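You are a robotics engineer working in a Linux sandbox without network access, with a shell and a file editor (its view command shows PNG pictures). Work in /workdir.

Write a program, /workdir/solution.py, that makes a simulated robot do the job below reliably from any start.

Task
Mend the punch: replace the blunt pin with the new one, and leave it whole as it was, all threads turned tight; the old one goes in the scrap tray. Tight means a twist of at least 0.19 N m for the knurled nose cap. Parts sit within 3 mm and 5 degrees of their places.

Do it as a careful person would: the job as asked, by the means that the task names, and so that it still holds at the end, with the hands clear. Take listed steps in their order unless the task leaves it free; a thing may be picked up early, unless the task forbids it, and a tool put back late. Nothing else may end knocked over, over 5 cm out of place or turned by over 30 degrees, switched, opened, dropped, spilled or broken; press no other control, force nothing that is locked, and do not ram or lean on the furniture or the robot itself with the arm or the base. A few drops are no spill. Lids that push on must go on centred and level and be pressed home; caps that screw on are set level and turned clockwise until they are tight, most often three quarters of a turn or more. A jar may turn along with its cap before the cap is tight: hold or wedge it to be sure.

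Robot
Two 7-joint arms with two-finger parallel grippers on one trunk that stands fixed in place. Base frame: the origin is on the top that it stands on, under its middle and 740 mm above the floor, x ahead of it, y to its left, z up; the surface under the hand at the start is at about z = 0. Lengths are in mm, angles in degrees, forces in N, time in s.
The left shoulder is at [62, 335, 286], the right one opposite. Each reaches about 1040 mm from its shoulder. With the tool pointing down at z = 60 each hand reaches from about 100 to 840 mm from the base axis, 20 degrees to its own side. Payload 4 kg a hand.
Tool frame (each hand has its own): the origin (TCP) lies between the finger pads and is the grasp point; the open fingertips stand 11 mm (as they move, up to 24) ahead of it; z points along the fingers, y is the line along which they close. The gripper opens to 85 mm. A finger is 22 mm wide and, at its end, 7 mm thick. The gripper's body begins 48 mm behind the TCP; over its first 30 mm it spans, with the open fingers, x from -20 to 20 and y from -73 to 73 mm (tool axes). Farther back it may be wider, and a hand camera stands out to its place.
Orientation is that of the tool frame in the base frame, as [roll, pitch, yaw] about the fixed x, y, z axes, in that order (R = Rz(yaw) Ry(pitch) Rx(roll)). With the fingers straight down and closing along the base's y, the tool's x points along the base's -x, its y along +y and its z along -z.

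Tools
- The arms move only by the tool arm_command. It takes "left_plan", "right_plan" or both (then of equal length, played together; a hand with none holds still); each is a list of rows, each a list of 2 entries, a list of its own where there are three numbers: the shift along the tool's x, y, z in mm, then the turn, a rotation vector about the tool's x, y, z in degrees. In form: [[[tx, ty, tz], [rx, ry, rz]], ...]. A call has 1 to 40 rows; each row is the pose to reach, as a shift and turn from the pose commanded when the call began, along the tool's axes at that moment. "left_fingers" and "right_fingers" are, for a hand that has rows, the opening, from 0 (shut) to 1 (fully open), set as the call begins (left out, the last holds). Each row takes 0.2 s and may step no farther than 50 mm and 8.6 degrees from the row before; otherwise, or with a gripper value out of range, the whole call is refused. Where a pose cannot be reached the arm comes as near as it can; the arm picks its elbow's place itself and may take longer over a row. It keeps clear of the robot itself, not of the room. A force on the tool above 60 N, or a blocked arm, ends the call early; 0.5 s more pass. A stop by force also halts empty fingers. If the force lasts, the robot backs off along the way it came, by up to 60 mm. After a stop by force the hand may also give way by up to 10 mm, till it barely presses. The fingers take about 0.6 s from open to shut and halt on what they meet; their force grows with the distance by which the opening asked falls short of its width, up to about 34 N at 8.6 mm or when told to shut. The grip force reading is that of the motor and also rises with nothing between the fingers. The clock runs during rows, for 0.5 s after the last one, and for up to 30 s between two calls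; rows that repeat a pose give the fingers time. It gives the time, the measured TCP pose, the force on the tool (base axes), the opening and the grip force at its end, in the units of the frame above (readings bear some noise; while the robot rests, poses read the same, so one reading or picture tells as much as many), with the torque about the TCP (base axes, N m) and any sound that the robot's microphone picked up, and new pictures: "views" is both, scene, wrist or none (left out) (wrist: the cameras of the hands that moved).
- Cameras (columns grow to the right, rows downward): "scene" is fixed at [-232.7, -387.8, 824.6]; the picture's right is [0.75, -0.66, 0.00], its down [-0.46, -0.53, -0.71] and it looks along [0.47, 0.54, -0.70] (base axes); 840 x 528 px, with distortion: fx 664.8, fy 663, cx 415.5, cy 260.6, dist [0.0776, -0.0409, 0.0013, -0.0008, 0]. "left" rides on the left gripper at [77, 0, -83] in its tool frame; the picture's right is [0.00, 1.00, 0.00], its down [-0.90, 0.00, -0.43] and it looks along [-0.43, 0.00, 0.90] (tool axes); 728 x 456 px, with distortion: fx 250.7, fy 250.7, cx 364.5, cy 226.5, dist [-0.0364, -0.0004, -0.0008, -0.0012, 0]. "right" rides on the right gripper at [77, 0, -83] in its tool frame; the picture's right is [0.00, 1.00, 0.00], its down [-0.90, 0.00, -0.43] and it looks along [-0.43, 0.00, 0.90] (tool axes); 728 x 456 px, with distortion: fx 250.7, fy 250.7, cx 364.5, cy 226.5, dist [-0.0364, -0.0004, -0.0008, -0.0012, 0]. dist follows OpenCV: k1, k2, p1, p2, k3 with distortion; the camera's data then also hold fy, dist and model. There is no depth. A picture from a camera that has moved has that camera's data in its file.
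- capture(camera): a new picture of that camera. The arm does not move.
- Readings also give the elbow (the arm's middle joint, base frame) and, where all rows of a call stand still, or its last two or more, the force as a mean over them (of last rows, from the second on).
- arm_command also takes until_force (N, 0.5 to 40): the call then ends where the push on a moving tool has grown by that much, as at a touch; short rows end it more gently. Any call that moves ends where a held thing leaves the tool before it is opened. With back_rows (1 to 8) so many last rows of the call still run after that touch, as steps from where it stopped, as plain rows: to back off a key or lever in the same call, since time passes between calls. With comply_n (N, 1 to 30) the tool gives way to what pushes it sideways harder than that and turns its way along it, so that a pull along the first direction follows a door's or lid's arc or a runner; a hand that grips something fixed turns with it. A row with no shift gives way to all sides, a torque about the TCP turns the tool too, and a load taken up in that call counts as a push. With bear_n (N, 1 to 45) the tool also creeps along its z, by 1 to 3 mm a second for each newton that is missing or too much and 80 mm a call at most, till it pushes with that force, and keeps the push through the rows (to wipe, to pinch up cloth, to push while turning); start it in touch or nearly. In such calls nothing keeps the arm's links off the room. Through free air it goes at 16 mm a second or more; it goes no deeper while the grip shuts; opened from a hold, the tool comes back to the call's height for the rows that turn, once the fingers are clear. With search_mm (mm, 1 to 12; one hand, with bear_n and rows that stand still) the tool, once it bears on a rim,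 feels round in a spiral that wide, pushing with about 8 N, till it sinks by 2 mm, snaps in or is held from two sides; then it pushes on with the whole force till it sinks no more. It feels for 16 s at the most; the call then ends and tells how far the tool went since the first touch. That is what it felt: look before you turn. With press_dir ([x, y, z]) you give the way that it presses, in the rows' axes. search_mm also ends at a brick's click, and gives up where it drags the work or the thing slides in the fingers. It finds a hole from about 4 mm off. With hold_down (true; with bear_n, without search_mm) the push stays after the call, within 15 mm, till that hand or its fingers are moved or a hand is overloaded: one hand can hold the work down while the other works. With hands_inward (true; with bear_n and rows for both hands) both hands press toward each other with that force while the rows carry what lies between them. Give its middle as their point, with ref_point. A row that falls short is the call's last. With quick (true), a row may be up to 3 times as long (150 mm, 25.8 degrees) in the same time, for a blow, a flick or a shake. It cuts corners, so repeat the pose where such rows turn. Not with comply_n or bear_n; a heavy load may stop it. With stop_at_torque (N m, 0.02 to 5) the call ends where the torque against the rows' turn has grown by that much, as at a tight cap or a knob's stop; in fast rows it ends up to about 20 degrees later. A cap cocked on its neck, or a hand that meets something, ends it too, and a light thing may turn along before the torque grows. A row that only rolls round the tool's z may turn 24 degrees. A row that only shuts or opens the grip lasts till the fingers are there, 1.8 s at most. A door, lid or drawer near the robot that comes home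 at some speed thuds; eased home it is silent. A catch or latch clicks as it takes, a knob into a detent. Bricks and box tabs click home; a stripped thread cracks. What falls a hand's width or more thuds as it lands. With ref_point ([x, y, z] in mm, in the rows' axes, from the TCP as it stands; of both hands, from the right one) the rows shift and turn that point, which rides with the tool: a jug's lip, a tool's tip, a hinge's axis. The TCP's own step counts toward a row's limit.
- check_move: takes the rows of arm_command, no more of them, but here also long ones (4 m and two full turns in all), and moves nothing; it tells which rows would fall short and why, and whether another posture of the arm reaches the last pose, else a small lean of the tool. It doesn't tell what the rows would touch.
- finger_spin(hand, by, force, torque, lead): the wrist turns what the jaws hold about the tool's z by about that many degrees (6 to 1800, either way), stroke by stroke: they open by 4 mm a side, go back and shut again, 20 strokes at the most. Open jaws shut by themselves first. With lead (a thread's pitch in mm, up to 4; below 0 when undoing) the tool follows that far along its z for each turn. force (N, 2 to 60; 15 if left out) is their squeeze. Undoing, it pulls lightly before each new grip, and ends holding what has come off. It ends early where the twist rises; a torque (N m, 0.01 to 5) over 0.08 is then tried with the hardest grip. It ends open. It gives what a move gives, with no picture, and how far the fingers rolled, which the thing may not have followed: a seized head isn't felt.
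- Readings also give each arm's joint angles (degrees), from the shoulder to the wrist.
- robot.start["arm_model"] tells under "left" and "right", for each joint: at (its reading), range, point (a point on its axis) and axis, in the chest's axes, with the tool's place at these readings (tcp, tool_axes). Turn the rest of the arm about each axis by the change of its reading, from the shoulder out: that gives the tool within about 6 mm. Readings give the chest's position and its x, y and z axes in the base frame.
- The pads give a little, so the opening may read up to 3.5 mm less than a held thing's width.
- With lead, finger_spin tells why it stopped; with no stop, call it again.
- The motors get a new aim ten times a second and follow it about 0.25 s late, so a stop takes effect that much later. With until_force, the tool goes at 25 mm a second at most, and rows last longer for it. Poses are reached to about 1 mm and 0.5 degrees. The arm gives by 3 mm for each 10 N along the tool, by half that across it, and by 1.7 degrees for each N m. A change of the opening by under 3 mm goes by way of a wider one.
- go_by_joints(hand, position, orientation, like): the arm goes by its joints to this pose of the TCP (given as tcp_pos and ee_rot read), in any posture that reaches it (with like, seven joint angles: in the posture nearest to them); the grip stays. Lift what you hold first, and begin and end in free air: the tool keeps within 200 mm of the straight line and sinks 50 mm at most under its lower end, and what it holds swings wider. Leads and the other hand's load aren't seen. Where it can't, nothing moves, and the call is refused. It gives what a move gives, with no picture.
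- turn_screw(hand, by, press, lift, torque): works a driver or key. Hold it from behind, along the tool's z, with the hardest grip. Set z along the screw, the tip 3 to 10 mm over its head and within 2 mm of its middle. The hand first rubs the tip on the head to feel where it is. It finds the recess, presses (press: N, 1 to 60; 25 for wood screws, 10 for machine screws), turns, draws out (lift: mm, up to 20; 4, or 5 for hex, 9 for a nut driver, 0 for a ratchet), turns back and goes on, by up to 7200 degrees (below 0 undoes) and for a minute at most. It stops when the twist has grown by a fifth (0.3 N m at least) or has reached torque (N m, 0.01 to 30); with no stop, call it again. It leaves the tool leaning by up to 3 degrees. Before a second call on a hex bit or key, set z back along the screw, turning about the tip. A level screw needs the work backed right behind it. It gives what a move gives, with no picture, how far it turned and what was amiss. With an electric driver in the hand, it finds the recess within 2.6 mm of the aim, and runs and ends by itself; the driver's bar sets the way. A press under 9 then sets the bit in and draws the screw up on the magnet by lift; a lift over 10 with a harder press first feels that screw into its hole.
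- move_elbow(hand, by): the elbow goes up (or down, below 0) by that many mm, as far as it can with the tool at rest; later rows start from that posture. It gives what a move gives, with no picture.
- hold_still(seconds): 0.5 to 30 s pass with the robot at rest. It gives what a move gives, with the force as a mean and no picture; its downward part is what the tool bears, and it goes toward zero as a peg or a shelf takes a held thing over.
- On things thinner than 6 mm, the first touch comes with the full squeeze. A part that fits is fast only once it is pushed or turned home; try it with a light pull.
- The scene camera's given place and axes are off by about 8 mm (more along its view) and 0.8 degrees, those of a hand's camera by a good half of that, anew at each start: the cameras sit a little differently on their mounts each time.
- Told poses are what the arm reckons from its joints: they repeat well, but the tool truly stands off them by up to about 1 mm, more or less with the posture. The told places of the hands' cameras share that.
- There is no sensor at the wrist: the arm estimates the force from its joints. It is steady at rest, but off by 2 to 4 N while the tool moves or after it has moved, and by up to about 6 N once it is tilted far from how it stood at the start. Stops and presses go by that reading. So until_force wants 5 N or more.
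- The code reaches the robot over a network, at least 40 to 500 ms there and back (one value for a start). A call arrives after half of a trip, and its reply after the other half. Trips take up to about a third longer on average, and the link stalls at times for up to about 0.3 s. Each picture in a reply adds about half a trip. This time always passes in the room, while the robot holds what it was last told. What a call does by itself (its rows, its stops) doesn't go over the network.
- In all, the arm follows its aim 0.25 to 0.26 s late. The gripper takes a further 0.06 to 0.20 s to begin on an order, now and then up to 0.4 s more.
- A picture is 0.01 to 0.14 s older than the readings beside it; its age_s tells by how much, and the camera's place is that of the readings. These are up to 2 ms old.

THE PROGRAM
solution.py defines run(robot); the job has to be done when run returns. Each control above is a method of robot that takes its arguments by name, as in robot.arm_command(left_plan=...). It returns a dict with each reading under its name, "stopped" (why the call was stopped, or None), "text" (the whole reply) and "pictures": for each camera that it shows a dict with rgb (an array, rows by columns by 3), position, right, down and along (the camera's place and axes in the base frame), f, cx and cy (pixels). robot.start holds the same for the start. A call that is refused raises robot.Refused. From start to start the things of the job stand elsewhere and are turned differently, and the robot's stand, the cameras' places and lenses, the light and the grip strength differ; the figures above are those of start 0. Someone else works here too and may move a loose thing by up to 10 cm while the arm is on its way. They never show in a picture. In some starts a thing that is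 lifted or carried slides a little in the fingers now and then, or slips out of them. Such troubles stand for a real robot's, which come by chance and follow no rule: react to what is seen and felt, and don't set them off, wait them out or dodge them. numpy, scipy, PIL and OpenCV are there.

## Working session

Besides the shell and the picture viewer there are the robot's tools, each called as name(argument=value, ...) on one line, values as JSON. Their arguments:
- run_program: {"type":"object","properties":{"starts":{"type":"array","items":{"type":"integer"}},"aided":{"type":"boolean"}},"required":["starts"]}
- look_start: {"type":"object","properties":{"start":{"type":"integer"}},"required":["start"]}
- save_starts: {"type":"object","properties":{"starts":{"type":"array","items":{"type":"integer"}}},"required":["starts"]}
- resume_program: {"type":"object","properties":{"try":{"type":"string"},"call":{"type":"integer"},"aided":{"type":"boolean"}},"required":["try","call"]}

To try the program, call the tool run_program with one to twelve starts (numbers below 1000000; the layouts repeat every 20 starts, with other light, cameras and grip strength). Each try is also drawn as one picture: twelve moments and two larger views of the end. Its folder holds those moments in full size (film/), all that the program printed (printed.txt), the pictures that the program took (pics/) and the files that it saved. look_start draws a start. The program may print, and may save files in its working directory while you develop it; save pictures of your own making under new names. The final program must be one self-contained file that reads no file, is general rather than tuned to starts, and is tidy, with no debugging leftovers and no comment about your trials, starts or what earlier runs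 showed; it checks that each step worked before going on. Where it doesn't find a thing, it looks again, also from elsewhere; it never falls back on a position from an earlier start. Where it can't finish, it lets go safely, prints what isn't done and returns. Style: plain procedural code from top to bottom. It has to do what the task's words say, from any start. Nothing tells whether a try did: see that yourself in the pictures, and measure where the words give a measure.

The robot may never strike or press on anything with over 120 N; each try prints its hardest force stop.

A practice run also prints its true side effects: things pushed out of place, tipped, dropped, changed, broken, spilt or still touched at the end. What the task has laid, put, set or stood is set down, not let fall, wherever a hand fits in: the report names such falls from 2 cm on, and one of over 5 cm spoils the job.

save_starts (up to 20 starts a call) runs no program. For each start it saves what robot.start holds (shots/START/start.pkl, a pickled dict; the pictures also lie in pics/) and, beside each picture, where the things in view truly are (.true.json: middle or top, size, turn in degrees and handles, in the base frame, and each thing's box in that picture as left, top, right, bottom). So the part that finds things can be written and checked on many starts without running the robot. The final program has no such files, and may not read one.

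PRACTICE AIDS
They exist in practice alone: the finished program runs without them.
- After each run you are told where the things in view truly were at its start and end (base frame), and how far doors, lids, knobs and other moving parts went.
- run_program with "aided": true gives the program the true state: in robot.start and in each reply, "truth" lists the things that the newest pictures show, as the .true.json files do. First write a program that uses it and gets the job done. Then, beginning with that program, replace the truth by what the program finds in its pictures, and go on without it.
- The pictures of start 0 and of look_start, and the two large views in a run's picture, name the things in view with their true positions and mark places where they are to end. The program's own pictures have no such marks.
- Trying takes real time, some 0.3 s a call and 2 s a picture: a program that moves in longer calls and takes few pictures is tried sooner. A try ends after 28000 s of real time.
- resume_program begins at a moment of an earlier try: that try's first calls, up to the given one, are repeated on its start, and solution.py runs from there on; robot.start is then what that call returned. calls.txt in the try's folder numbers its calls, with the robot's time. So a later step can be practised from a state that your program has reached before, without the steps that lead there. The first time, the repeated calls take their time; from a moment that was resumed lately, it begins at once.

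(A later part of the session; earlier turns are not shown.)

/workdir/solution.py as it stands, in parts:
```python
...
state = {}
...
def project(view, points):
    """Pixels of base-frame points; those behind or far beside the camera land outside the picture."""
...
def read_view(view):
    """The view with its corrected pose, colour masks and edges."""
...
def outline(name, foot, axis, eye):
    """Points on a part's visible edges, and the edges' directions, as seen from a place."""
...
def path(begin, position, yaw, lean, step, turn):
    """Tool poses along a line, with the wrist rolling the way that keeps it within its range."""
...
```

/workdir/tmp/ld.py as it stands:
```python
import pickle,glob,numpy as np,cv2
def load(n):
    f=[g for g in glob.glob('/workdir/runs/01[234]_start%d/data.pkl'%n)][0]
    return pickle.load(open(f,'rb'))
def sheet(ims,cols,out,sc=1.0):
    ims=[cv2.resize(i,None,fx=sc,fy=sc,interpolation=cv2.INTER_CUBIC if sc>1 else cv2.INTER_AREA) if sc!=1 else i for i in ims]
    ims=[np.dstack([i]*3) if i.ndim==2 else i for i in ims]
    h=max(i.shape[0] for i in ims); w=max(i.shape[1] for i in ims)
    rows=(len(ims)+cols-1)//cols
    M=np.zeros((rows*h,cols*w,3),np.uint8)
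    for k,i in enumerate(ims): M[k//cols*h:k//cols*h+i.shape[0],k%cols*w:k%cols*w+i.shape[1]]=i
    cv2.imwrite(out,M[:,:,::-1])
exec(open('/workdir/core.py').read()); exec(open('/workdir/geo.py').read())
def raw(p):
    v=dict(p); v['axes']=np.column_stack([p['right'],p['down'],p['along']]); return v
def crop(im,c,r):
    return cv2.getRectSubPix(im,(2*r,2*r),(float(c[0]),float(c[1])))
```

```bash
    for hand in HANDS:
        state["hand"] = hand
        set_fingers(85.0)
        glide(at(aim()[0], max(aim()[0][2], 350.0)))
    for hand in HANDS if measured("left")[0][1] + measured("right")[0][1] > 0 else HANDS[::-1]:
        state["hand"] = hand
        go_home()
    for places in (((480, 260, 0), (480, 20, 25), (420, 20, 0), (240, 20, 0), (280, 260, 0)), ((560, 260, 25), (560, 60, 0), (330, 60, 15), (330, 330, -10))):
        for hand in HANDS:
            state["hand"] = hand
            pictures = sweep(places)
            state["hue"].setdefault(hand, table_hue(pictures))
            state["pictures"] += pictures
            glide(np.array([450.0, SIDE[hand] * 300.0, 350.0]), 0.0, 0.0)
        views = [read_view(picture) for picture in state["pictures"]]
        punch, state["tray"] = find_punch(views), find_tray(views, MAP_CENTRE, MAP_HALF)
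        if punch is not None and state["tray"]:
            state["punch"] = punch, state["tray"][1]
            return views
    raise Stuck("the punch or the scrap tray isn't in sight")


def seated(name):
    """The pose of a part that is set on the punch."""
    return at(state["punch"][0], PARTS[name]["seat"]), UP


def on_punch(name):
    return name in state["poses"] and apart(state["poses"][name][0], state["punch"][0]) < 8.0


def height_on_punch(name, views):
    """How far over its seat a part shows on the punch's axis, or None."""
    rises = np.arange(-9.0, 30.0, 0.5)
    scores = match(name, views, *seated(name), rises[:, None] * UP)
    note('on punch', name, scores.max(), rises[scores.argmax()], truth_of(name))  # dev
    return rises[scores.argmax()] if scores.max() > 0.4 else None


def search(name, near):
    """Find a part that isn't where it was: round a point first, then farther and farther off."""
    state["poses"].pop(name, None)
    set_fingers(85.0)
    punch = state["punch"][0]
    spots = [near, punch] + [punch + 220.0 * heading(angle) for angle in (90.0, -90.0, 0.0, 45.0, -45.0, 180.0)]
    for spot in spots:
        views = [read_view(picture) for picture in pictures_round(spot, (-30.0,))]
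        if not views:
            continue
        rise = height_on_punch(name, views) if apart(spot, punch) < 90.0 else None
        pose = find_part(name, views, spot, 240.0) if rise is None else (seated(name)[0] + rise * UP, UP)
        if pose:
            state["poses"][name] = pose
            return
    raise Stuck("the %s isn't in sight" % name)


def check_tray():
    """Look at the tray from where the hand is; False if it has been moved."""
    middle, turn = state["tray"]
    seen = find_tray([look()], middle, 150.0)
    if seen and apart(seen[0], middle) < 14.0 and abs(wrap(2.0 * (seen[1] - turn))) < 24.0:
        return True
    return False


def locate_tray():
    """Find the tray anew from above."""
    for spot in (state["tray"][0], (state["tray"][0] + state["punch"][0]) / 2.0):
        seen = find_tray([read_view(picture) for picture in pictures_round(spot, (-40.0,))], state["tray"][0], 210.0)
        if seen:
            state["tray"] = seen
            return
    raise Stuck("the scrap tray isn't in sight")


EOF
cat > 60_job.py <<'EOF'
# ---------------------------------------------------------------- handling the parts

YAWS = np.arange(-180.0, 180.0, 15.0)


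def grasp_position(name, yaw, lean):
    """Where the TCP must be for the pads to close on a part as it rests, clear of the ground."""
    part, (foot, axis), axes = PARTS[name], state["poses"][name], tool_axes(yaw, lean)
    point = foot + min(part["grip"], part["grip"] if axis[2] > 0.5 else 46.0) * axis
    headroom = (point[2] - floor_height(point) - 2.0 - 11.0 * abs(axes[2, 0])) / -axes[2, 2]
    return point - (fingertip(part["width"]) - min(part["bite"], headroom)) * axes[:, 2]


def grasp_options(name):
    """Ways to take a part: from above or leaning if it stands, across it if it lies."""
    part, (foot, axis) = PARTS[name], state["poses"][name]
    if on_punch(name):
        ways = [(0.0, yaw, 0.0) for yaw in YAWS]
    elif axis[2] > 0.5:
        ways = [(1.5 * abs(lean), yaw, lean) for yaw in YAWS for lean in (0.0, -15.0, 15.0, -25.0, 25.0, -35.0, 35.0)]
    else:
        ends = (0.0, 180.0) if name in ("spring", "bush", "old pin") else (0.0,)
        ways = [(abs(lean + 25.0), bearing(axis) + end, lean) for end in ends for lean in (-30.0, -25.0, -15.0)]
    options = []
    for hand in [state["main"]] if on_punch(name) else HANDS:
        price = strain(hand, at(state["punch"][0], 120.0), tool_axes(0.0, 0.0)) + 100.0 * (name == "old pin" and hand != state["main"])
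        for cost, yaw, lean in ways:
            axes, position = tool_axes(yaw, lean), grasp_position(name, yaw, lean)
            top = max(state["poses"][other][0][2] + PARTS[other]["length"] for other in state["poses"] if on_punch(other)) if on_punch(name) else foot[2] + part["length"] * max(axis[2], 0.3)
            way = -axes[:, 2] * (top + 48.0 - position[2]) / -axes[2, 2]
            options.append((price + cost + turning_cost(hand, yaw), hand, position, yaw, lean, way))
    return options


def grip(name):
    """Shut the fingers on a part and note how it sits in them; False if they met something else."""
    position, axes = measured(state["hand"])
    set_fingers(0.0)
    if abs(finger_gap() - PARTS[name]["width"]) > 3.5:
        return False
    foot, axis = state["poses"].pop(name)
    foot, axis = axes.T @ (foot - position) * [1.0, 0.0, 1.0], axes.T @ axis * [1.0, 0.0, 1.0]
    axis /= np.linalg.norm(axis)
    if name in ("spring", "bush") and axis[0] < -0.8:
        foot, axis = foot + PARTS[name]["length"] * axis, -axis
    state["held"] = name, foot, axis
    return True


def held_pose():
    """The held part's foot and axis in the base frame."""
    position, axes = measured(state["hand"])
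    return position + axes @ state["held"][1], axes @ state["held"][2]


def lift_clear():
    """Draw the held part straight up, off the punch if it is on it."""
    tops = [state["poses"][name][0][2] + PARTS[name]["length"] for name in state["poses"] if on_punch(name)]
    foot = held_pose()[0]
    if apart(foot, state["punch"][0]) < 8.0:
        if not move(aim()[0] + (max(tops + [76.0]) + 16.0 - foot[2]) * UP, step=4.0, until_force=25):
            raise Stuck("the %s doesn't come off the punch" % state["held"][0])
    else:
        move(aim()[0] + 8.0 * UP, step=4.0)
        move(aim()[0] - 50.0 * state["aim"][state["hand"]][1][:, 2], step=15.0)


def back_off():
    """Draw the open fingers back from what is between them."""
    move(aim()[0] - 45.0 * state["aim"][state["hand"]][1][:, 2], step=15.0)


def pick(name):
    """Take a part from the punch or the table; a loose one is looked at again on the way in."""
    part = PARTS[name]
    for _ in range(6):
        loose = not on_punch(name)
        if not approach(grasp_options(name), part["opening"], name):
            raise Stuck("the %s can't be reached" % name)
        _, yaw, lean = aim()
        set_fingers(part["opening"])
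        if loose and not confirm_part(name, [look()], 12.0):
            search(name, state["poses"][name][0])
            continue
        if loose and state["poses"][name][1][2] < 0.5:
            yaw += wrap(2.0 * (bearing(state["poses"][name][1]) - yaw)) / 2.0
        position = grasp_position(name, yaw, lean)
        way = tool_axes(yaw, lean)[:, 2]
        glide(position + way * ((aim()[0] - position) @ way), yaw, lean)
        arrived = feel_to(position)
        if loose and arrived:
            arrived = confirm_part(name, [look()], 4.0) and np.linalg.norm(grasp_position(name, yaw, lean) - position) < 3.5
        if arrived and grip(name):
            return lift_clear()
        set_fingers(part["opening"])
        back_off()
        search(name, state["poses"][name][0])
    raise Stuck("the %s can't be gripped" % name)


def let_go():
    """Open the fingers, note where the part was left, and draw back."""
    name = state["held"][0]
    state["poses"][name], state["held"] = held_pose(), None
    set_fingers(PARTS[name]["opening"])
    back_off()


def upright_lean():
    """The lean at which the held part stands upright."""
    axis = state["held"][2]
    return math.degrees(math.atan2(axis[0], -axis[2]))


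def tcp_for(foot, yaw, lean):
    """Where the TCP must be for the held part's foot to be at a point."""
    return foot - tool_axes(yaw, lean) @ state["held"][1]


def set_aside():
    """Stand the held part on a bare spot of the table near the punch."""
    hand, name, lean = state["hand"], state["held"][0], upright_lean()
    punch, others = state["punch"][0], [pose[0] for other, pose in state["poses"].items() if not on_punch(other)]
    spots = grid(punch, 300.0, 20.0, 0.0).reshape(-1, 3)
    bare = ndimage.minimum_filter(ndimage.uniform_filter(state["bare"], 3), 13)[map_cells(spots)[:2]] > 0.5
    rooms = np.minimum(solid_clearance(spots + 5.0 * UP), room_clearance(spots + 5.0 * UP))
    options = []
    for spot, room in zip(spots[bare & (rooms > 45.0)], rooms[bare & (rooms > 45.0)]):
        crowding = sum(max(0.0, 110.0 - apart(spot, other)) for other in others) + max(0.0, 190.0 - apart(spot, state["tray"][0])) + max(0.0, 80.0 - room)
        options += [(0.15 * apart(spot, punch) + 0.5 * crowding + turning_cost(hand, yaw), hand, tcp_for(spot, yaw, lean), yaw, lean, 50.0 * UP) for yaw in YAWS[::3]]
    chosen = approach(options, PARTS[name]["opening"])
    if not chosen:
        raise Stuck("there is no room to set the %s down" % name)
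    look()  # dev
    feel_to(chosen[0] + 12.0 * UP)
    move(chosen[0] - 8.0 * UP, step=2.0, until_force=6)
    if held_pose()[0][2] > 12.0:
        raise Stuck("something is under the %s" % name)
    let_go()
    state["poses"][name] = resting(name, state["poses"][name][0], None)


def scrap():
    """Lay the held pin in the tray, as flat as the tray's rim lets the hand come."""
    hand, (name, foot, axis) = state["hand"], state["held"]
    for _ in range(4):
        (middle, turn), options = state["tray"], []
        for lean in (0.0, -15.0, -25.0, 15.0, 30.0, 45.0, 60.0):
            for swing in np.arange(-180.0, 180.0, 15.0):
                axes = tool_axes(turn + swing, lean)
                centre = axes @ (foot + axis * PARTS[name]["length"] / 2.0)
                if abs((axes @ axis)[2]) < 0.54:
                    position = at(middle - centre, 4.0 - (held_points() @ axes.T)[:, 2].min())
                    options.append((20.0 * abs(math.sin(math.radians(swing))), hand, position, turn + swing, lean, 60.0 * UP))
        chosen = approach(options, PARTS[name]["opening"], load=True)
        if not chosen:
            raise Stuck("the scrap tray can't be reached")
        if check_tray() and feel_to(chosen[0] + 12.0 * UP) and check_tray():
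            move(chosen[0] - 5.0 * UP, step=2.0, until_force=6)
            let_go()
            state["poses"][name] = resting(name, middle, turn)
            return
        glide(chosen[0] + 70.0 * UP)
        locate_tray()
    raise Stuck("the scrap tray doesn't stay in place")


def fit():
    """Set the held part on the punch, feeling for its seat."""
    hand, name, lean = state["hand"], state["held"][0], upright_lean()
    seat = seated(name)[0]
    top = max([76.0] + [state["poses"][other][0][2] + PARTS[other]["length"] for other in state["poses"] if on_punch(other)])
    options = [(turning_cost(hand, yaw), hand, tcp_for(seat + 4.0 * UP, yaw, lean), yaw, lean, (top + 16.0 - seat[2]) * UP) for yaw in YAWS]
    stack = {other: state["poses"].pop(other) for other in list(state["poses"]) if on_punch(other)}
    best = ranked(options, PARTS[name]["opening"])
    state["poses"].update(stack)
    waypoints = next(filter(None, (route(position + way, yaw, lean) for _, _, position, yaw, lean, way in best)), None)
    if not waypoints:
        raise Stuck("the punch can't be reached with the %s" % name)
    travel(waypoints)
    look()  # dev
    yaw = waypoints[-1][1]
    glide(tcp_for(at(seat, top + 8.0), yaw, lean))
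    move(tcp_for(seat - 6.0 * UP, yaw, lean), step=3.0, until_force=7)
    if held_pose()[0][2] > seat[2] + 9.0:
        down = state["aim"][hand][1].T @ -UP
        play([state["aim"][hand]] * 3, bear_n=6, search_mm=5, press_dir=down.tolist())
    note('fit', name, held_pose()[0] - seat)  # dev
    if held_pose()[0][2] > seat[2] + 9.0:
        raise Stuck("the %s doesn't go on" % name)
    let_go()
    state["poses"][name] = seated(name)
    height_on_punch(name, [look()])  # dev


# ---------------------------------------------------------------- the cap's thread

def reach_cap(side):
    """Bring the main hand's open fingers round the cap, rolled to one end of a stroke."""
    hand = state["main"]
    outward = bearing(state["punch"][0] - SHOULDER[hand])
    position = grasp_position("cap", 0.0, 0.0)
    use_hand(hand)
    options = [(abs(shift), hand, position, outward + shift + side * STROKE / 2.0, 0.0, (185.0 - position[2]) * UP) for shift in (0.0, 30.0, -30.0)]
    if not approach(options, PARTS["cap"]["opening"], "cap"):
        raise Stuck("the cap can't be reached")
    set_fingers(PARTS["cap"]["opening"])
    glide(at(position, 165.0))
    if not feel_to(position):
        raise Stuck("something is in the way of the cap")


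def regrip_cap(yaw, rise):
    """Let go of the cap, roll back to a yaw, and follow its rise along the thread."""
    set_fingers(PARTS["cap"]["opening"])
    roll(wrap(yaw - aim()[1]))
    state["poses"]["cap"] = at(state["punch"][0], np.clip(state["poses"]["cap"][0][2] + rise, PARTS["cap"]["seat"] - THREAD_LENGTH, PARTS["cap"]["seat"])), UP
    glide(grasp_position("cap", yaw, 0.0), yaw, 0.0)


def unscrew_cap():
    """Turn the cap off stroke by stroke, until a light pull lifts it."""
    reach_cap(-1.0)
    yaw = aim()[1]
    for stroke in range(22):
        set_fingers(0.0)
        if abs(finger_gap() - PARTS["cap"]["width"]) > 3.5:
            raise Stuck("the fingers don't meet the cap")
        roll(STROKE, 12.0 if stroke == 0 else 22.0)
        if stroke >= 6:
            before = measured(state["hand"])[0][2]
            move(aim()[0] + 4.0 * UP)
            if measured(state["hand"])[0][2] - before > 2.4:
                state["poses"]["cap"] = seated("cap")[0] + 3.0 * UP, UP
                if grip("cap"):
                    return lift_clear()
            move(aim()[0] - 4.0 * UP)
        regrip_cap(yaw, THREAD_PITCH * STROKE / 360.0)
    raise Stuck("the cap doesn't come loose")


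def twist():
    """The torque with which the cap resists being turned clockwise, as read."""
    return state["reply"][state["hand"] + "_wrist_torque"][2]


def screw_cap_on():
    """Run the cap down until it seats, then tighten it in small steps."""
    reach_cap(1.0)
    yaw, turned = aim()[1], 0.0
    while turned < 2600.0:
        set_fingers(0.0)
        if abs(finger_gap() - PARTS["cap"]["width"]) > 3.5:
            raise Stuck("the fingers don't meet the cap")
        move(aim()[0] - 1.2 * UP)
        free = roll(-STROKE, 22.0 if turned < 1000.0 else 6.0, stop_at_torque=0.25)
        step = abs(wrap(yaw - aim()[1]))
        turned += step
        note('turned', turned, twist())  # dev
        if not free:
            break
        regrip_cap(yaw, -THREAD_PITCH * step / 360.0)
    for _ in range(4):
        regrip_cap(yaw, 0.0)
        set_fingers(0.0)
        rest = twist()
        for _ in range(8):
            roll(-2.5)
            if twist() - rest > TIGHT_TWIST + 0.1:
                break
        loaded = twist()
        set_fingers(PARTS["cap"]["opening"])
        note('tight', rest, loaded, twist())  # dev
        if loaded - twist() > TIGHT_TWIST:
            back_off()
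            height_on_punch("cap", [look()])  # dev
            return
    raise Stuck("the cap doesn't come tight")


# ---------------------------------------------------------------- the job

def prepare():
    """Find everything, choose the hand that does the work, and stow the other."""
    views = survey()
    punch, tray = state["punch"][0], state["tray"][0]
    state["main"] = min(HANDS, key=lambda hand: strain(hand, at(punch, 105.0), tool_axes(0.0, 0.0)) + min(
        strain(hand, at(tray, 45.0), tool_axes(state["tray"][1] + end, 60.0)) for end in (0.0, 180.0)))
    state["hand"] = next(hand for hand in HANDS if hand != state["main"])
    stow()
    state["hand"] = state["main"]
    state["poses"] = {name: seated(name) for name in ("old pin", "cap")}
    map_room(views)
    use_hand(state["main"])
    views = [read_view(picture) for picture in state["pictures"]]
    own = [view for view in views if view["hand"] == state["main"]]
    state["tray"] = find_tray(own, tray, 60.0) or state["tray"]
    state["poses"] = {name: seated(name) for name in ("old pin", "spring", "bush")}
    state["poses"]["cap"] = seated("cap")[0] - THREAD_LENGTH * UP, UP
    pin = find_part("new pin", own, punch, 420.0)
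    if pin:
        state["poses"]["new pin"] = pin
    else:
        search("new pin", punch)
    map_room(views)


def recover():
    """Find the part that has left the fingers."""
    name, near = state["held"][0], held_pose()[0]
    state["held"] = None
    note('DROPPED', name, near)  # dev
    search(name, at(near, 0.0))


def transfer(name, put):
    """Take a part and put it somewhere; after a drop, find it and go on."""
    for _ in range(4):
        try:
            if name == "cap" and state["poses"]["cap"][0][2] < PARTS["cap"]["seat"] - 2.0 and on_punch("cap"):
                unscrew_cap()
            else:
                pick(name)
            return put()
        except Dropped:
            recover()
            if put is set_aside and not on_punch(name):
                return
    raise Stuck("the %s keeps slipping from the fingers" % name)


def give_up():
    """Set down what is held and raise the hand."""
    try:
        if state["held"]:
            set_aside()
    except (Stuck, Dropped, state["robot"].Refused):
        pass
    if state["held"]:
        state["held"] = None
        feel_to(at(aim()[0], 25.0))
    set_fingers(60.0)
    move(at(aim()[0], max(aim()[0][2], 300.0)))


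def run(robot):
    state.clear()
    state.update(robot=robot, reply=robot.start, hand="left", held=None, pictures=[], poses={}, hue={}, mount={})
    state.update({"aim": {hand: measured(hand) for hand in HANDS}, "punch by": {}})
    steps = [("find the punch, the tray and the new pin", prepare)]
    steps += [("take the %s off" % name, functools.partial(transfer, name, set_aside)) for name in ("cap", "bush", "spring")]
    steps += [("scrap the old pin", functools.partial(transfer, "old pin", scrap))]
    steps += [("fit the %s" % name, functools.partial(transfer, name, fit)) for name in ("new pin", "spring", "bush", "cap")]
    steps += [("tighten the cap", screw_cap_on)]
    for number, (label, step) in enumerate(steps):
        note('=====', label)  # dev
        try:
            step()
        except (Stuck, robot.Refused) as trouble:
            note('STUCK', trouble)  # dev
            print("Stopped: %s. Not done: %s." % (trouble, "; ".join(label for label, _ in steps[number:])))
            return give_up()
    glide(at(aim()[0], 260.0))
    print("The punch is mended and the old pin is in the scrap tray.")
EOF
cat > dev.py <<'EOF'


# ---------------------------------------------------------------- dev only
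import pickle, time
TRUE = {"cap": "knurled nose cap", "bush": "bronze guide bush", "spring": "green die spring", "old pin": "blunt pin", "new pin": "new pin", "tray": "scrap tray"}
DEV = {"truth": {}, "meta": [], "on": True, "t0": time.process_time()}

def short(x):
    if isinstance(x, np.ndarray): return '[' + ' '.join(short(v) for v in x) + ']'
    if isinstance(x, (float, np.floating)): return ('%.2f' if abs(x) < 3 else '%.1f') % x
    if isinstance(x, (list, tuple)): return '(' + ' '.join(short(v) for v in x) + ')'
    return str(x)

def note(*a):
    line = ' '.join(short(x) for x in a)
    if DEV["on"]:
        with open('log.txt', 'a') as f: print('%.0f/%.0f' % (state["reply"]["clock"], time.process_time() - DEV["t0"]), line, file=f)
    elif DEV.get("echo"): print(line)

def truth_of(name):
    t = DEV["truth"].get(TRUE[name])
    return 'TRUE %s tilt %s yaw %s' % (t["centre"], t.get("tilt"), t.get("yaw")) if t else ''

def note_move(hand, poses, options):
    r = state["reply"]; p, a = measured(hand)
    extra = [l for l in r['text'].split('\n') if not l.startswith(('left_', 'right_', 'chest', 'clock', 'left joints', 'right joints'))]
    note('  mv', hand[0], poses[-1][0], np.round(yaw_and_lean(a)).astype(int), 'e', p - poses[-1][0], 'F', np.array(r[hand + '_contact_force']), 'Tz', r[hand + '_wrist_torque'][2], 'g', r[hand + '_finger_gap'],
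         'j', np.round(r[hand + '_joint angles']).astype(int), {k: v for k, v in options.items() if k != 'press_dir'} or '', extra or '')

def note_picture(hand, reply):
    DEV["truth"] = {t["name"]: t for t in reply.get("truth", []) if "centre" in t}
    v = new_view(hand, reply["pictures"][hand], finger_gap()); v.pop("rgb")
    v.update(truth=DEV["truth"], clock=state["reply"]["clock"], st={k: pickle.loads(pickle.dumps(state.get(k))) for k in ("held", "poses", "hue", "mount", "punch", "tray")})
    DEV["meta"].append(v)
    pickle.dump(DEV["meta"], open('meta.pkl', 'wb'))
    note('  pic', len(DEV["meta"]) - 1, *( [state["held"][0], 'believed', held_pose()[0] + held_pose()[1] * PARTS[state["held"][0]]["length"] / 2, truth_of(state["held"][0])] if state["held"] else []))
EOF
cat > ../build.py <<'EOF'
import glob,sys
src=''.join(open(f).read() for f in sorted(glob.glob('/workdir/src/[0-9]*.py')))
if 'final' in sys.argv:
    src=''.join(l for l in src.splitlines(True) if not l.rstrip().endswith('# dev'))
else:
    src+=open('/workdir/src/dev.py').read()
open('/workdir/solution.py','w').write(src)
compile(src,'solution.py','exec'); print(len(src.splitlines()),'lines')
EOF
cd .. && python build.py && python -m pyflakes solution.py 2>&1 | head
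```

```text
1223 lines
python3.13: No module named pyflakes
```

run_program(starts=[20,23], aided=true)

```text
start 20: the program ran to its end; ended at 324 s after 245 calls; force stops 0; side effects: none; picture: runs/016_start20/film.png
truly, at the start (base frame, mm): new pin middle [112.0, 82.0, 40.0], turned -89.0 degrees; knurled nose cap middle [203.0, 80.0, 94.0], turned -90.0 degrees; blunt pin middle [203.0, 80.0, 97.0], turned -90.0 degrees; scrap tray top [228.0, -160.0, 4.0], turned -90.0 degrees; marking punch leaflet middle [528.0, 160.0, 133.0], turned -96.0 degrees; scrap tray middle [228.0, -160.0, 14.0], turned -90.0 degrees
truly, at the end (base frame, mm): new pin middle [112.0, 82.0, 40.0], turned -89.0 degrees; green die spring middle [43.0, -119.0, 11.0], turned 180.0 degrees; bronze guide bush middle [344.0, 200.0, 8.0], turned -45.0 degrees; knurled nose cap middle [325.0, 81.0, 29.0], turned 91.0 degrees; blunt pin middle [329.0, -31.0, 40.0], turned -82.0 degrees; scrap tray top [228.0, -160.0, 4.0], turned -90.0 degrees; marking punch leaflet middle [528.0, 160.0, 133.0], turned -96.0 degrees; scrap tray middle [228.0, -160.0, 14.0], turned -90.0 degrees
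Stopped: the scrap tray doesn't stay in place. Not done: scrap the old pin; fit the new pin; fit the spring; fit the bush; fit the cap; tighten the cap.

start 23: the program ran to its end; ended at 367 s after 212 calls; force stops 0; side effects: none; picture: runs/016_start23/film.png
truly, at the start (base frame, mm): new pin middle [265.0, -2.0, 40.0], turned 69.0 degrees; knurled nose cap middle [253.0, -70.0, 94.0], turned -90.0 degrees; blunt pin middle [253.0, -70.0, 97.0], turned -90.0 degrees; scrap tray top [278.0, -310.0, 4.0], turned -90.0 degrees; marking punch leaflet middle [558.0, -35.0, 133.0], turned -97.0 degrees; scrap tray middle [278.0, -310.0, 14.0], turned -90.0 degrees
truly, at the end (base frame, mm): new pin middle [265.0, -2.0, 40.0], turned 69.0 degrees; green die spring middle [172.0, 70.0, 11.0], turned -90.0 degrees; bronze guide bush middle [372.0, -30.0, 8.0], turned 180.0 degrees; knurled nose cap middle [111.0, -109.0, 29.0], turned 45.0 degrees; blunt pin middle [372.0, -149.0, 40.0], turned 179.0 degrees; scrap tray top [278.0, -310.0, 4.0], turned -90.0 degrees; marking punch leaflet middle [558.0, -35.0, 133.0], turned -97.0 degrees; scrap tray middle [278.0, -310.0, 14.0], turned -90.0 degrees
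Stopped: the scrap tray doesn't stay in place. Not done: scrap the old pin; fit the new pin; fit the spring; fit the bush; fit the cap; tighten the cap.
```

```bash
cd /workdir && grep -v '  mv' runs/016_start20/log.txt | grep -v 'pic [0-9]*$' | cut -c1-210; grep '  mv' runs/016_start20/log.txt | sed -n '44,52p;84,104p' | cut -c1-190
```

```text
0/0 ===== find the punch, the tray and the new pin
48/1 tray (0.81 [231.0 -158.0 0.00] 90.0)
53/2 approach left 59.4 [165.7 44.8 178.0] 39.8 0.00
57/2 approach left 59.4 [211.8 83.2 178.0] 39.8 0.00
58/2 approach left 59.4 [172.8 122.3 178.0] -50.2 0.00
61/2 approach left 59.4 [211.2 76.2 178.0] -50.2 0.00
62/2 approach left 59.4 [250.3 115.2 178.0] -140.2 0.00
66/2 approach left 59.4 [204.2 76.8 178.0] -140.2 0.00
67/2 calibrate left 6 ([1.82 -0.04 5.8 -0.07 0.13 -0.15] [203.1 80.9 0.00] 90.3) TRUE [203.0, 80.0, 94.0] tilt 0 yaw -90.0
67/3 tray (0.71 [231.0 -143.0 0.00] 90.0)
67/12 find new pin 40 ((0.55 [112.0 82.9 0.00] None) (0.41 [182.2 -163.0 0.00] 92.0) (0.38 [279.4 -220.7 0.00] 186.0))
67/12 ===== take the cap off
67/12 approach left 10.0 [203.1 80.9 108.0] -140.9 0.00
183/13 approach left 27.3 [323.2 81.0 43.1] 45.0 0.30
186/13   pic 16 cap believed [323.1 80.7 79.0] TRUE [324.0, 81.0, 80.0] tilt 1 yaw 91.0
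195/13 ===== take the bush off
195/13 approach left 11.4 [203.1 80.9 128.3] 45.0 0.00
209/13 approach left 35.0 [343.1 200.8 26.0] 90.0 0.10
213/13   pic 17 bush believed [342.6 201.2 57.9] TRUE [343.0, 201.0, 58.0] tilt 0 yaw -45.0
222/13 ===== take the spring off
222/13 approach left 14.2 [203.1 80.9 107.8] 45.0 0.00
236/14 approach left 48.8 [43.6 -119.5 27.6] -45.0 0.10
241/14   pic 18 spring believed [43.5 -118.8 61.1] TRUE [43.0, -119.0, 61.0] tilt 0 yaw -179.0
250/14 ===== scrap the old pin
250/14 approach left 6.0 [203.1 80.9 127.0] -45.0 0.00
263/14 approach left 36.0 [244.3 -120.0 43.7] 240.0 60.0
268/14   pic 19 old pin believed [230.3 -143.5 90.2] TRUE [231.0, -143.0, 89.0] tilt 60 yaw 176.0
268/14 tray (0.23 [225.0 -164.0 0.00] 93.0)
269/14 approach left 59.4 [196.2 -162.7 178.0] 29.5 0.00
274/14   pic 20 old pin believed [196.9 -162.6 148.4] TRUE [196.0, -163.0, 148.0] tilt 1 yaw -15.0
274/14 approach left 59.4 [211.3 -108.2 178.0] -60.5 0.00
278/14   pic 21 old pin believed [211.8 -107.8 147.6] TRUE [211.0, -107.0, 147.0] tilt 0 yaw -105.0
278/14 route [265.8 -123.3 178.0] -150.5 0.00 0.00 left hand would fall short: row 11, 12, 13, 14, 15, 16 (row 11: joint 6, 7 at its end (1 is at the shoulder); short by 2.0 mm and 106.0 degrees; another postur
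278/14 route [270.5 -136.4 178.0] -170.5 0.00 0.00 left hand would fall short: row 11, 12, 13, 14, 15 (row 11: joint 6, 7 at its end (1 is at the shoulder); short by 3.0 mm and 109.0 degrees; another posture of
278/14 route [257.0 -112.6 178.0] -130.5 0.00 0.00 left hand would fall short: row 11, 12, 13, 14, 15, 16, 17 (row 11: joint 6, 7 at its end (1 is at the shoulder); short by 3.0 mm and 104.0 degrees; another po
278/14 route [265.8 -123.3 215.0] -150.5 0.00 0.00 left hand would fall short: row 11, 12, 13, 14, 15, 16 (row 11: joint 6, 7 at its end (1 is at the shoulder); short by 3.0 mm and 107.0 degrees; another postur
278/14 route [270.5 -136.4 215.0] -170.5 0.00 0.00 left hand would fall short: row 11, 12, 13, 14, 15 (row 11: joint 6, 7 at its end (1 is at the shoulder); short by 3.0 mm and 110.0 degrees; another posture of
278/14 route [257.0 -112.6 215.0] -130.5 0.00 0.00 left hand would fall short: row 11, 12, 13, 14, 15, 16, 17 (row 11: joint 6, 7 at its end (1 is at the shoulder); short by 3.0 mm and 104.0 degrees; another po
278/14 route [265.8 -123.3 270.0] -150.5 0.00 0.00 left hand would fall short: row 11, 12, 13, 14, 15, 16 (row 11: joint 6, 7 at its end (1 is at the shoulder); short by 4.0 mm and 109.0 degrees; another postur
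278/14 route [270.5 -136.4 270.0] -170.5 0.00 0.00 left hand would fall short: row 11, 12, 13, 14, 15 (row 11: joint 6, 7 at its end (1 is at the shoulder); short by 5.0 mm and 112.0 degrees; another posture of
278/14 route [257.0 -112.6 270.0] -130.5 0.00 0.00 left hand would fall short: row 11, 12, 13, 14, 15, 16, 17 (row 11: joint 6, 7 at its end (1 is at the shoulder); short by 3.0 mm and 106.0 degrees; another po
278/14 route [265.8 -123.3 340.0] -150.5 0.00 0.00 left hand would fall short: row 11, 12, 13, 14, 15, 16 (row 11: joint 6, 7 at its end (1 is at the shoulder); short by 6.0 mm and 112.0 degrees; another postur
278/14 tray (0.72 [228.0 -158.0 0.00] 90.0)
278/14 approach left 25.0 [234.9 -132.4 43.7] 255.0 60.0
282/14   pic 22 old pin believed [227.7 -158.1 89.1] TRUE [228.0, -158.0, 88.0] tilt 60 yaw -162.0
282/14 tray (0.17 [225.0 -164.0 0.00] 93.0)
283/14 approach left 59.4 [192.9 -177.2 178.0] 28.6 0.00
288/14   pic 23 old pin believed [193.1 -176.4 147.7] TRUE [192.0, -177.0, 147.0] tilt 1 yaw -9.0
288/14 approach left 59.4 [208.8 -122.9 178.0] -61.4 0.00
291/14   pic 24 old pin believed [209.8 -123.0 147.6] TRUE [209.0, -122.0, 147.0] tilt 0 yaw -100.0
291/14 route [263.1 -138.8 178.0] -151.4 0.00 0.00 left hand would fall short: row 11, 12, 13, 14, 15, 16 (row 11: joint 6, 7 at its end (1 is at the shoulder); short by 3.0 mm and 108.0 degrees; another postur
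291/14 route [267.5 -152.0 178.0] -171.4 0.00 0.00 left hand would fall short: row 11, 12, 13, 14, 15 (row 11: joint 6, 7 at its end (1 is at the shoulder); short by 3.0 mm and 111.0 degrees; another posture of
291/14 route [254.4 -128.0 178.0] -131.4 0.00 0.00 left hand would fall short: row 11, 12, 13, 14, 15, 16, 17 (row 11: joint 6, 7 at its end (1 is at the shoulder); short by 3.0 mm and 105.0 degrees; another po
291/14 route [263.1 -138.8 215.0] -151.4 0.00 0.00 left hand would fall short: row 11, 12, 13, 14, 15, 16 (row 11: joint 6, 7 at its end (1 is at the shoulder); short by 3.0 mm and 109.0 degrees; another postur
291/14 route [267.5 -152.0 215.0] -171.4 0.00 0.00 left hand would fall short: row 11, 12, 13, 14, 15 (row 11: joint 6, 7 at its end (1 is at the shoulder); short by 4.0 mm and 112.0 degrees; another posture of
291/14 route [254.4 -128.0 215.0] -131.4 0.00 0.00 left hand would fall short: row 11, 12, 13, 14, 15, 16, 17 (row 11: joint 6, 7 at its end (1 is at the shoulder); short by 2.0 mm and 106.0 degrees; another po
291/14 route [263.1 -138.8 270.0] -151.4 0.00 0.00 left hand would fall short: row 11, 12, 13, 14, 15, 16 (row 11: joint 6, 7 at its end (1 is at the shoulder); short by 4.0 mm and 111.0 degrees; another postur
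291/14 route [254.4 -128.0 270.0] -131.4 0.00 0.00 left hand would fall short: row 11, 12, 13, 14, 15, 16, 17 (row 11: joint 6, 7 at its end (1 is at the shoulder); short by 3.0 mm and 108.0 degrees; another po
291/14 route [267.5 -152.0 270.0] -171.4 0.00 0.00 left hand would fall short: row 11, 12, 13, 14, 15 (row 11: joint 6, 7 at its end (1 is at the shoulder); short by 5.0 mm and 114.0 degrees; another posture of
291/14 route [263.1 -138.8 340.0] -151.4 0.00 0.00 left hand would fall short: row 11, 12, 13, 14, 15, 16 (row 11: joint 6, 7 at its end (1 is at the shoulder); short by 5.0 mm and 115.0 degrees; another postur
291/15 tray (0.77 [228.0 -158.0 0.00] 90.0)
291/15 approach left 25.0 [234.9 -132.4 43.7] 255.0 60.0
295/15   pic 25 old pin believed [227.3 -158.6 89.5] TRUE [227.0, -159.0, 88.0] tilt 60 yaw -163.0
295/15 tray (0.16 [225.0 -164.0 0.00] 93.0)
296/15 approach left 59.4 [192.9 -177.2 178.0] 28.6 0.00
301/15   pic 26 old pin believed [192.7 -177.1 148.2] TRUE [192.0, -178.0, 147.0] tilt 1 yaw -10.0
301/15 approach left 59.4 [208.8 -122.9 178.0] -61.4 0.00
304/15   pic 27 old pin believed [209.9 -122.9 147.6] TRUE [209.0, -122.0, 147.0] tilt 0 yaw -99.0
304/15 route [263.1 -138.8 178.0] -151.4 0.00 0.00 left hand would fall short: row 11, 12, 13, 14, 15, 16 (row 11: joint 6, 7 at its end (1 is at the shoulder); short by 3.0 mm and 108.0 degrees; another postur
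304/15 route [267.5 -152.0 178.0] -171.4 0.00 0.00 left hand would fall short: row 11, 12, 13, 14, 15 (row 11: joint 6, 7 at its end (1 is at the shoulder); short by 3.0 mm and 111.0 degrees; another posture of
304/15 route [254.4 -128.0 178.0] -131.4 0.00 0.00 left hand would fall short: row 11, 12, 13, 14, 15, 16, 17 (row 11: joint 6, 7 at its end (1 is at the shoulder); short by 3.0 mm and 105.0 degrees; another po
304/15 route [263.1 -138.8 215.0] -151.4 0.00 0.00 left hand would fall short: row 11, 12, 13, 14, 15, 16 (row 11: joint 6, 7 at its end (1 is at the shoulder); short by 3.0 mm and 109.0 degrees; another postur
304/15 route [267.5 -152.0 215.0] -171.4 0.00 0.00 left hand would fall short: row 11, 12, 13, 14, 15 (row 11: joint 6, 7 at its end (1 is at the shoulder); short by 4.0 mm and 112.0 degrees; another posture of
304/15 route [254.4 -128.0 215.0] -131.4 0.00 0.00 left hand would fall short: row 11, 12, 13, 14, 15, 16, 17 (row 11: joint 6, 7 at its end (1 is at the shoulder); short by 2.0 mm and 106.0 degrees; another po
304/15 route [263.1 -138.8 270.0] -151.4 0.00 0.00 left hand would fall short: row 11, 12, 13, 14, 15, 16 (row 11: joint 6, 7 at its end (1 is at the shoulder); short by 4.0 mm and 111.0 degrees; another postur
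304/15 route [254.4 -128.0 270.0] -131.4 0.00 0.00 left hand would fall short: row 11, 12, 13, 14, 15, 16, 17 (row 11: joint 6, 7 at its end (1 is at the shoulder); short by 3.0 mm and 108.0 degrees; another po
304/15 route [267.5 -152.0 270.0] -171.4 0.00 0.00 left hand would fall short: row 11, 12, 13, 14, 15 (row 11: joint 6, 7 at its end (1 is at the shoulder); short by 5.0 mm and 114.0 degrees; another posture of
304/15 route [263.1 -138.8 340.0] -151.4 0.00 0.00 left hand would fall short: row 11, 12, 13, 14, 15, 16 (row 11: joint 6, 7 at its end (1 is at the shoulder); short by 5.0 mm and 115.0 degrees; another postur
304/15 tray (0.77 [228.0 -158.0 0.00] 90.0)
304/15 approach left 25.0 [234.9 -132.4 43.7] 255.0 60.0
308/15   pic 28 old pin believed [228.1 -159.1 89.0] TRUE [228.0, -159.0, 87.0] tilt 60 yaw -162.0
308/15 tray (0.16 [225.0 -164.0 0.00] 93.0)
309/15 approach left 59.4 [192.9 -177.2 178.0] 28.6 0.00
313/15   pic 29 old pin believed [193.7 -176.7 148.1] TRUE [192.0, -177.0, 147.0] tilt 0 yaw -10.0
313/15 approach left 59.4 [208.8 -122.9 178.0] -61.4 0.00
317/15   pic 30 old pin believed [208.9 -122.7 147.1] TRUE [209.0, -122.0, 145.0] tilt 0 yaw -98.0
317/15 route [263.1 -138.8 178.0] -151.4 0.00 0.00 left hand would fall short: row 11, 12, 13, 14, 15, 16 (row 11: joint 6, 7 at its end (1 is at the shoulder); short by 3.0 mm and 108.0 degrees; another postur
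317/15 route [267.5 -152.0 178.0] -171.4 0.00 0.00 left hand would fall short: row 11, 12, 13, 14, 15 (row 11: joint 6, 7 at its end (1 is at the shoulder); short by 3.0 mm and 111.0 degrees; another posture of
317/15 route [254.4 -128.0 178.0] -131.4 0.00 0.00 left hand would fall short: row 11, 12, 13, 14, 15, 16, 17 (row 11: joint 6, 7 at its end (1 is at the shoulder); short by 3.0 mm and 105.0 degrees; another po
317/15 route [263.1 -138.8 215.0] -151.4 0.00 0.00 left hand would fall short: row 11, 12, 13, 14, 15, 16 (row 11: joint 6, 7 at its end (1 is at the shoulder); short by 3.0 mm and 109.0 degrees; another postur
317/15 route [267.5 -152.0 215.0] -171.4 0.00 0.00 left hand would fall short: row 11, 12, 13, 14, 15 (row 11: joint 6, 7 at its end (1 is at the shoulder); short by 4.0 mm and 112.0 degrees; another posture of
317/15 route [254.4 -128.0 215.0] -131.4 0.00 0.00 left hand would fall short: row 11, 12, 13, 14, 15, 16, 17 (row 11: joint 6, 7 at its end (1 is at the shoulder); short by 2.0 mm and 106.0 degrees; another po
317/15 route [263.1 -138.8 270.0] -151.4 0.00 0.00 left hand would fall short: row 11, 12, 13, 14, 15, 16 (row 11: joint 6, 7 at its end (1 is at the shoulder); short by 4.0 mm and 111.0 degrees; another postur
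317/15 route [254.4 -128.0 270.0] -131.4 0.00 0.00 left hand would fall short: row 11, 12, 13, 14, 15, 16, 17 (row 11: joint 6, 7 at its end (1 is at the shoulder); short by 3.0 mm and 108.0 degrees; another po
317/15 route [267.5 -152.0 270.0] -171.4 0.00 0.00 left hand would fall short: row 11, 12, 13, 14, 15 (row 11: joint 6, 7 at its end (1 is at the shoulder); short by 5.0 mm and 114.0 degrees; another posture of
317/15 route [263.1 -138.8 340.0] -151.4 0.00 0.00 left hand would fall short: row 11, 12, 13, 14, 15, 16 (row 11: joint 6, 7 at its end (1 is at the shoulder); short by 5.0 mm and 115.0 degrees; another postur
317/15 tray (0.77 [228.0 -158.0 0.00] 90.0)
317/15 STUCK the scrap tray doesn't stay in place
317/16 approach left 44.5 [342.7 -18.6 69.8] -45.0 0.20
115/12   mv l [203.1 81.1 109.7] [-141 0] e [0.38 -0.31 -0.21] F [2.20 -1.60 -1.90] Tz 0.13 g 35.6 j [8 55 -89 130 62 68 9] {'left_fingers': 0.0} 
117/12   mv l [203.1 81.1 109.7] [20 0] e [-0.82 -1.11 0.29] F [-3.4 -2.40 -2.20] Tz -0.06 g 35.6 j [75 17 19 132 -11 32 -68]  
119/12   mv l [203.1 81.1 109.7] [20 0] e [-0.82 -1.21 0.29] F [-1.00 0.80 -1.40] Tz 0.01 g 54.3 j [75 17 18 132 -11 32 -68] {'left_fingers': 0.6352941176470588} 
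122/12   mv l [203.1 81.1 109.7] [-141 0] e [0.88 -0.41 0.49] F [1.30 -0.50 -1.30] Tz 0.06 g 54.3 j [7 54 -89 130 62 67 10]  
122/12   mv l [203.1 80.9 110.7] [-141 0] e [0.36 0.49 0.12] F [1.70 -0.40 -1.30] Tz -0.03 g 54.3 j [7 54 -89 130 62 67 10]  
125/12   mv l [203.3 81.2 110.7] [-141 0] e [0.58 -0.26 0.06] F [2.60 -2.10 -0.70] Tz -0.03 g 36.7 j [7 54 -89 130 62 67 10] {'left_fingers': 0.0} 
127/12   mv l [203.3 81.2 110.7] [20 0] e [-1.42 -1.26 0.66] F [0.20 -3.2 -3.4] Tz 0.13 g 36.7 j [76 17 19 132 -11 32 -68]  
129/12   mv l [203.3 81.2 110.7] [19 0] e [-0.12 0.04 0.46] F [-0.10 -0.40 -1.60] Tz 0.03 g 54.0 j [76 17 19 132 -10 32 -68] {'left_fingers': 0.6352941176470588} 
131/12   mv l [203.3 81.2 110.7] [-141 0] e [0.68 -0.46 0.26] F [0.60 1.20 -2.00] Tz -0.03 g 54.0 j [7 54 -89 130 62 67 10]  
183/12   mv l [203.2 80.8 195.9] [19 0] e [-0.52 -0.26 -0.26] F [-0.70 0.70 -3.5] Tz -0.15 g 35.6 j [79 6 20 124 -2 51 -76] {'until_force': 25} 
185/13   mv l [323.2 81.0 190.0] [45 1] e [0.18 0.20 0.30] F [-1.10 1.50 -2.40] Tz 0.05 g 35.6 j [66 16 28 113 -9 53 -79]  
186/13   mv l [323.2 81.0 93.1] [45 1] e [-0.12 -0.30 0.00] F [-2.30 -0.80 -3.1] Tz 0.01 g 35.6 j [62 27 24 120 -18 36 -70]  
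188/13   mv l [323.2 81.0 55.1] [45 1] e [0.48 -0.10 -0.20] F [-0.80 0.80 -3.2] Tz 0.13 g 35.6 j [59 32 21 122 -22 29 -67] {'until_force': 7.0} 
191/13   mv l [323.2 81.0 35.1] [45 1] e [0.38 -0.10 8.1] F [-0.60 2.00 -4.6] Tz 0.08 g 35.6 j [58 34 19 123 -23 27 -66] {'until_force': 6} (stopped in row 9 (left hand): the force on the to
194/13   mv l [323.6 80.9 43.2] [45 1] e [0.00 -0.10 -0.30] F [-0.80 2.50 -2.90] Tz 0.06 g 54.3 j [58 34 19 123 -23 27 -66] {'left_fingers': 0.6352941176470588} 
195/13   mv l [323.2 80.6 88.2] [45 1] e [-0.06 0.03 0.00] F [0.00 -0.30 -2.90] Tz 0.05 g 54.3 j [62 28 24 121 -18 35 -70]  
196/13   mv l [323.2 80.6 160.0] [45 1] e [0.04 0.83 -0.20] F [-1.60 -0.40 -1.40] Tz -0.02 g 54.3 j [66 19 28 116 -11 47 -76]  
198/13   mv l [203.1 80.9 184.0] [45 0] e [0.36 0.19 -0.30] F [0.50 -1.70 -1.40] Tz 0.09 g 54.3 j [82 7 25 125 -4 48 -100]  
201/13   mv l [203.3 81.0 183.8] [45 0] e [0.18 0.09 -0.15] F [-0.20 -1.80 -1.20] Tz 0.09 g 42.4 j [82 7 25 125 -4 48 -100] {'left_fingers': 0.49411764705882355} 
201/13   mv l [203.1 80.9 183.8] [45 0] e [0.36 0.19 -0.15] F [-0.50 -2.00 -0.50] Tz 0.08 g 42.4 j [82 7 25 125 -4 48 -100]  
205/13   mv l [203.1 80.9 128.3] [45 0] e [-0.04 -0.11 -0.27] F [0.80 0.20 -0.40] Tz 0.22 g 42.4 j [79 15 23 131 -10 36 -94] {'until_force': 7.0} 
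206/13   mv l [203.1 80.9 128.3] [45 0] e [-0.04 -0.11 -0.17] F [0.70 0.50 -0.80] Tz 0.17 g 21.3 j [79 15 23 131 -10 36 -94] {'left_fingers': 0.0} 
209/13   mv l [203.1 80.9 178.2] [45 0] e [-0.54 -0.01 0.13] F [-0.60 1.10 -4.4] Tz -0.14 g 21.3 j [81 8 24 126 -4 47 -100] {'until_force': 25} 
212/13   mv l [343.1 200.8 160.0] [90 0] e [-0.54 0.29 -1.00] F [0.50 -0.70 -2.70] Tz 0.14 g 21.3 j [59 15 42 124 -14 46 -98]  
213/13   mv l [343.1 200.8 76.0] [90 0] e [-0.44 0.29 -0.10] F [0.10 0.30 -1.50] Tz 0.06 g 21.3 j [49 27 32 130 -29 30 -84]  
215/13   mv l [343.1 200.8 38.0] [90 0] e [0.56 -0.51 0.20] F [-1.20 1.30 -0.90] Tz -0.05 g 21.3 j [43 32 25 132 -36 22 -78] {'until_force': 7.0} 
218/13   mv l [343.1 200.8 18.0] [90 0] e [0.46 -0.11 8.0] F [-1.90 0.80 -0.10] Tz 0.05 g 21.3 j [41 34 22 132 -38 20 -76] {'until_force': 6} (stopped in row 9 (left hand): the force on the 
221/13   mv l [343.6 200.7 26.0] [90 0] e [0.00 -0.10 0.00] F [-1.60 0.70 -0.40] Tz 0.02 g 42.4 j [41 34 22 132 -38 20 -76] {'left_fingers': 0.49411764705882355} 
222/13   mv l [343.8 200.6 71.0] [90 0] e [-1.16 -0.12 0.40] F [-0.80 -0.60 -2.00] Tz 0.04 g 42.4 j [48 27 32 131 -30 29 -83]  
224/13   mv l [203.1 80.9 184.0] [45 0] e [-1.44 0.09 -0.40] F [1.50 0.10 -2.70] Tz 0.02 g 42.4 j [84 7 27 126 -4 48 -100]  
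```

```bash
cd /workdir && grep '  mv' runs/016_start20/log.txt | awk -F/ '$1>=262 && $1<=284' | cut -c1-150; cat > tmp/rl.py <<'EOF'
import pickle,glob,sys,numpy as np,cv2
sys.path.insert(0,'/workdir/tmp')
from ld import sheet,crop
exec(open('/workdir/solution.py').read())
DEV['on']=False
def loadrun(r):
    d=glob.glob('/workdir/runs/'+r)[0]
    M=pickle.load(open(d+'/meta.pkl','rb'))
    fs=[f for f in sorted(glob.glob(d+'/pics/*.png'),key=lambda f:int(f.split('/')[-1].split('_')[0])) if not f.split('/')[-1].startswith('000')]
    for m,f in zip(M,fs[-len(M):]): m['file']=f
    return M
def getview(m):
    state.update(m['st']); v=dict(m); v['rgb']=cv2.imread(m['file'])[:,:,::-1].copy(); return read_view(v)
def draw(v,name,foot,axis,sc=1,im=None,col=(0,255,0)):
    if im is None: im=cv2.resize(v['rgb'],None,fx=sc,fy=sc,interpolation=cv2.INTER_CUBIC)
    for p in project(v,outline(name,foot,axis,v['position'])[0]):
        cv2.circle(im,(int(round((p[0]+.5)*sc-.5)),int(round((p[1]+.5)*sc-.5))),0 if sc<3 else 1,col,-1)
    return im
def tpose(m,name):
    t=m['truth'].get(TRUE[name]); return t
EOF
cat > tmp/a.py <<'EOF'
from rl import *
M=loadrun('016_start20')
sheet([getview(M[k])['rgb'] for k in (16,17,18,19)],2,'tmp/m0.png',0.9)
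EOF
python tmp/a.py
```

```text
263/14   mv l [203.1 80.9 161.7] [-45 0] e [-0.44 -0.41 0.24] F [0.80 0.40 -3.2] Tz -0.10 g 11.9 j [63 10 3 127 -1 43 -14] {'until_force': 25} 
267/14   mv l [244.3 -120.0 160.0] [-120 60] e [-1.26 -0.37 0.10] F [-0.10 1.20 -4.2] Tz -0.02 g 11.9 j [-7 68 -71 117 6 16 81]  
268/14   mv l [244.3 -120.0 103.7] [-120 60] e [-0.56 -0.47 0.97] F [1.70 -0.50 -3.6] Tz -0.21 g 11.9 j [-6 75 -66 117 10 12 84]  
269/14   mv l [244.3 -120.0 113.7] [-120 60] e [-0.46 -0.17 -0.33] F [0.50 -0.10 -3.6] Tz -0.14 g 11.9 j [-6 74 -67 117 9 12 83]  
274/14   mv l [196.2 -162.7 178.0] [29 0] e [0.32 -0.02 0.70] F [0.10 -0.40 -2.90] Tz -0.03 g 11.9 j [48 42 -47 83 -148 -68 51]  
278/14   mv l [211.3 -108.2 178.0] [-61 0] e [0.18 0.98 -0.10] F [-0.90 0.10 -2.60] Tz 0.04 g 11.9 j [32 48 -71 93 -133 -73 129]  
282/14   mv l [234.9 -132.4 103.7] [-105 60] e [-0.26 -0.11 0.07] F [0.90 -1.40 -1.70] Tz -0.47 g 11.9 j [-4 81 -72 130 -29 -20 115]  
283/14   mv l [234.9 -132.4 113.7] [-105 60] e [-0.66 -0.11 0.27] F [1.70 0.20 -3.8] Tz -0.19 g 11.9 j [-5 79 -72 130 -30 -19 114]  
```

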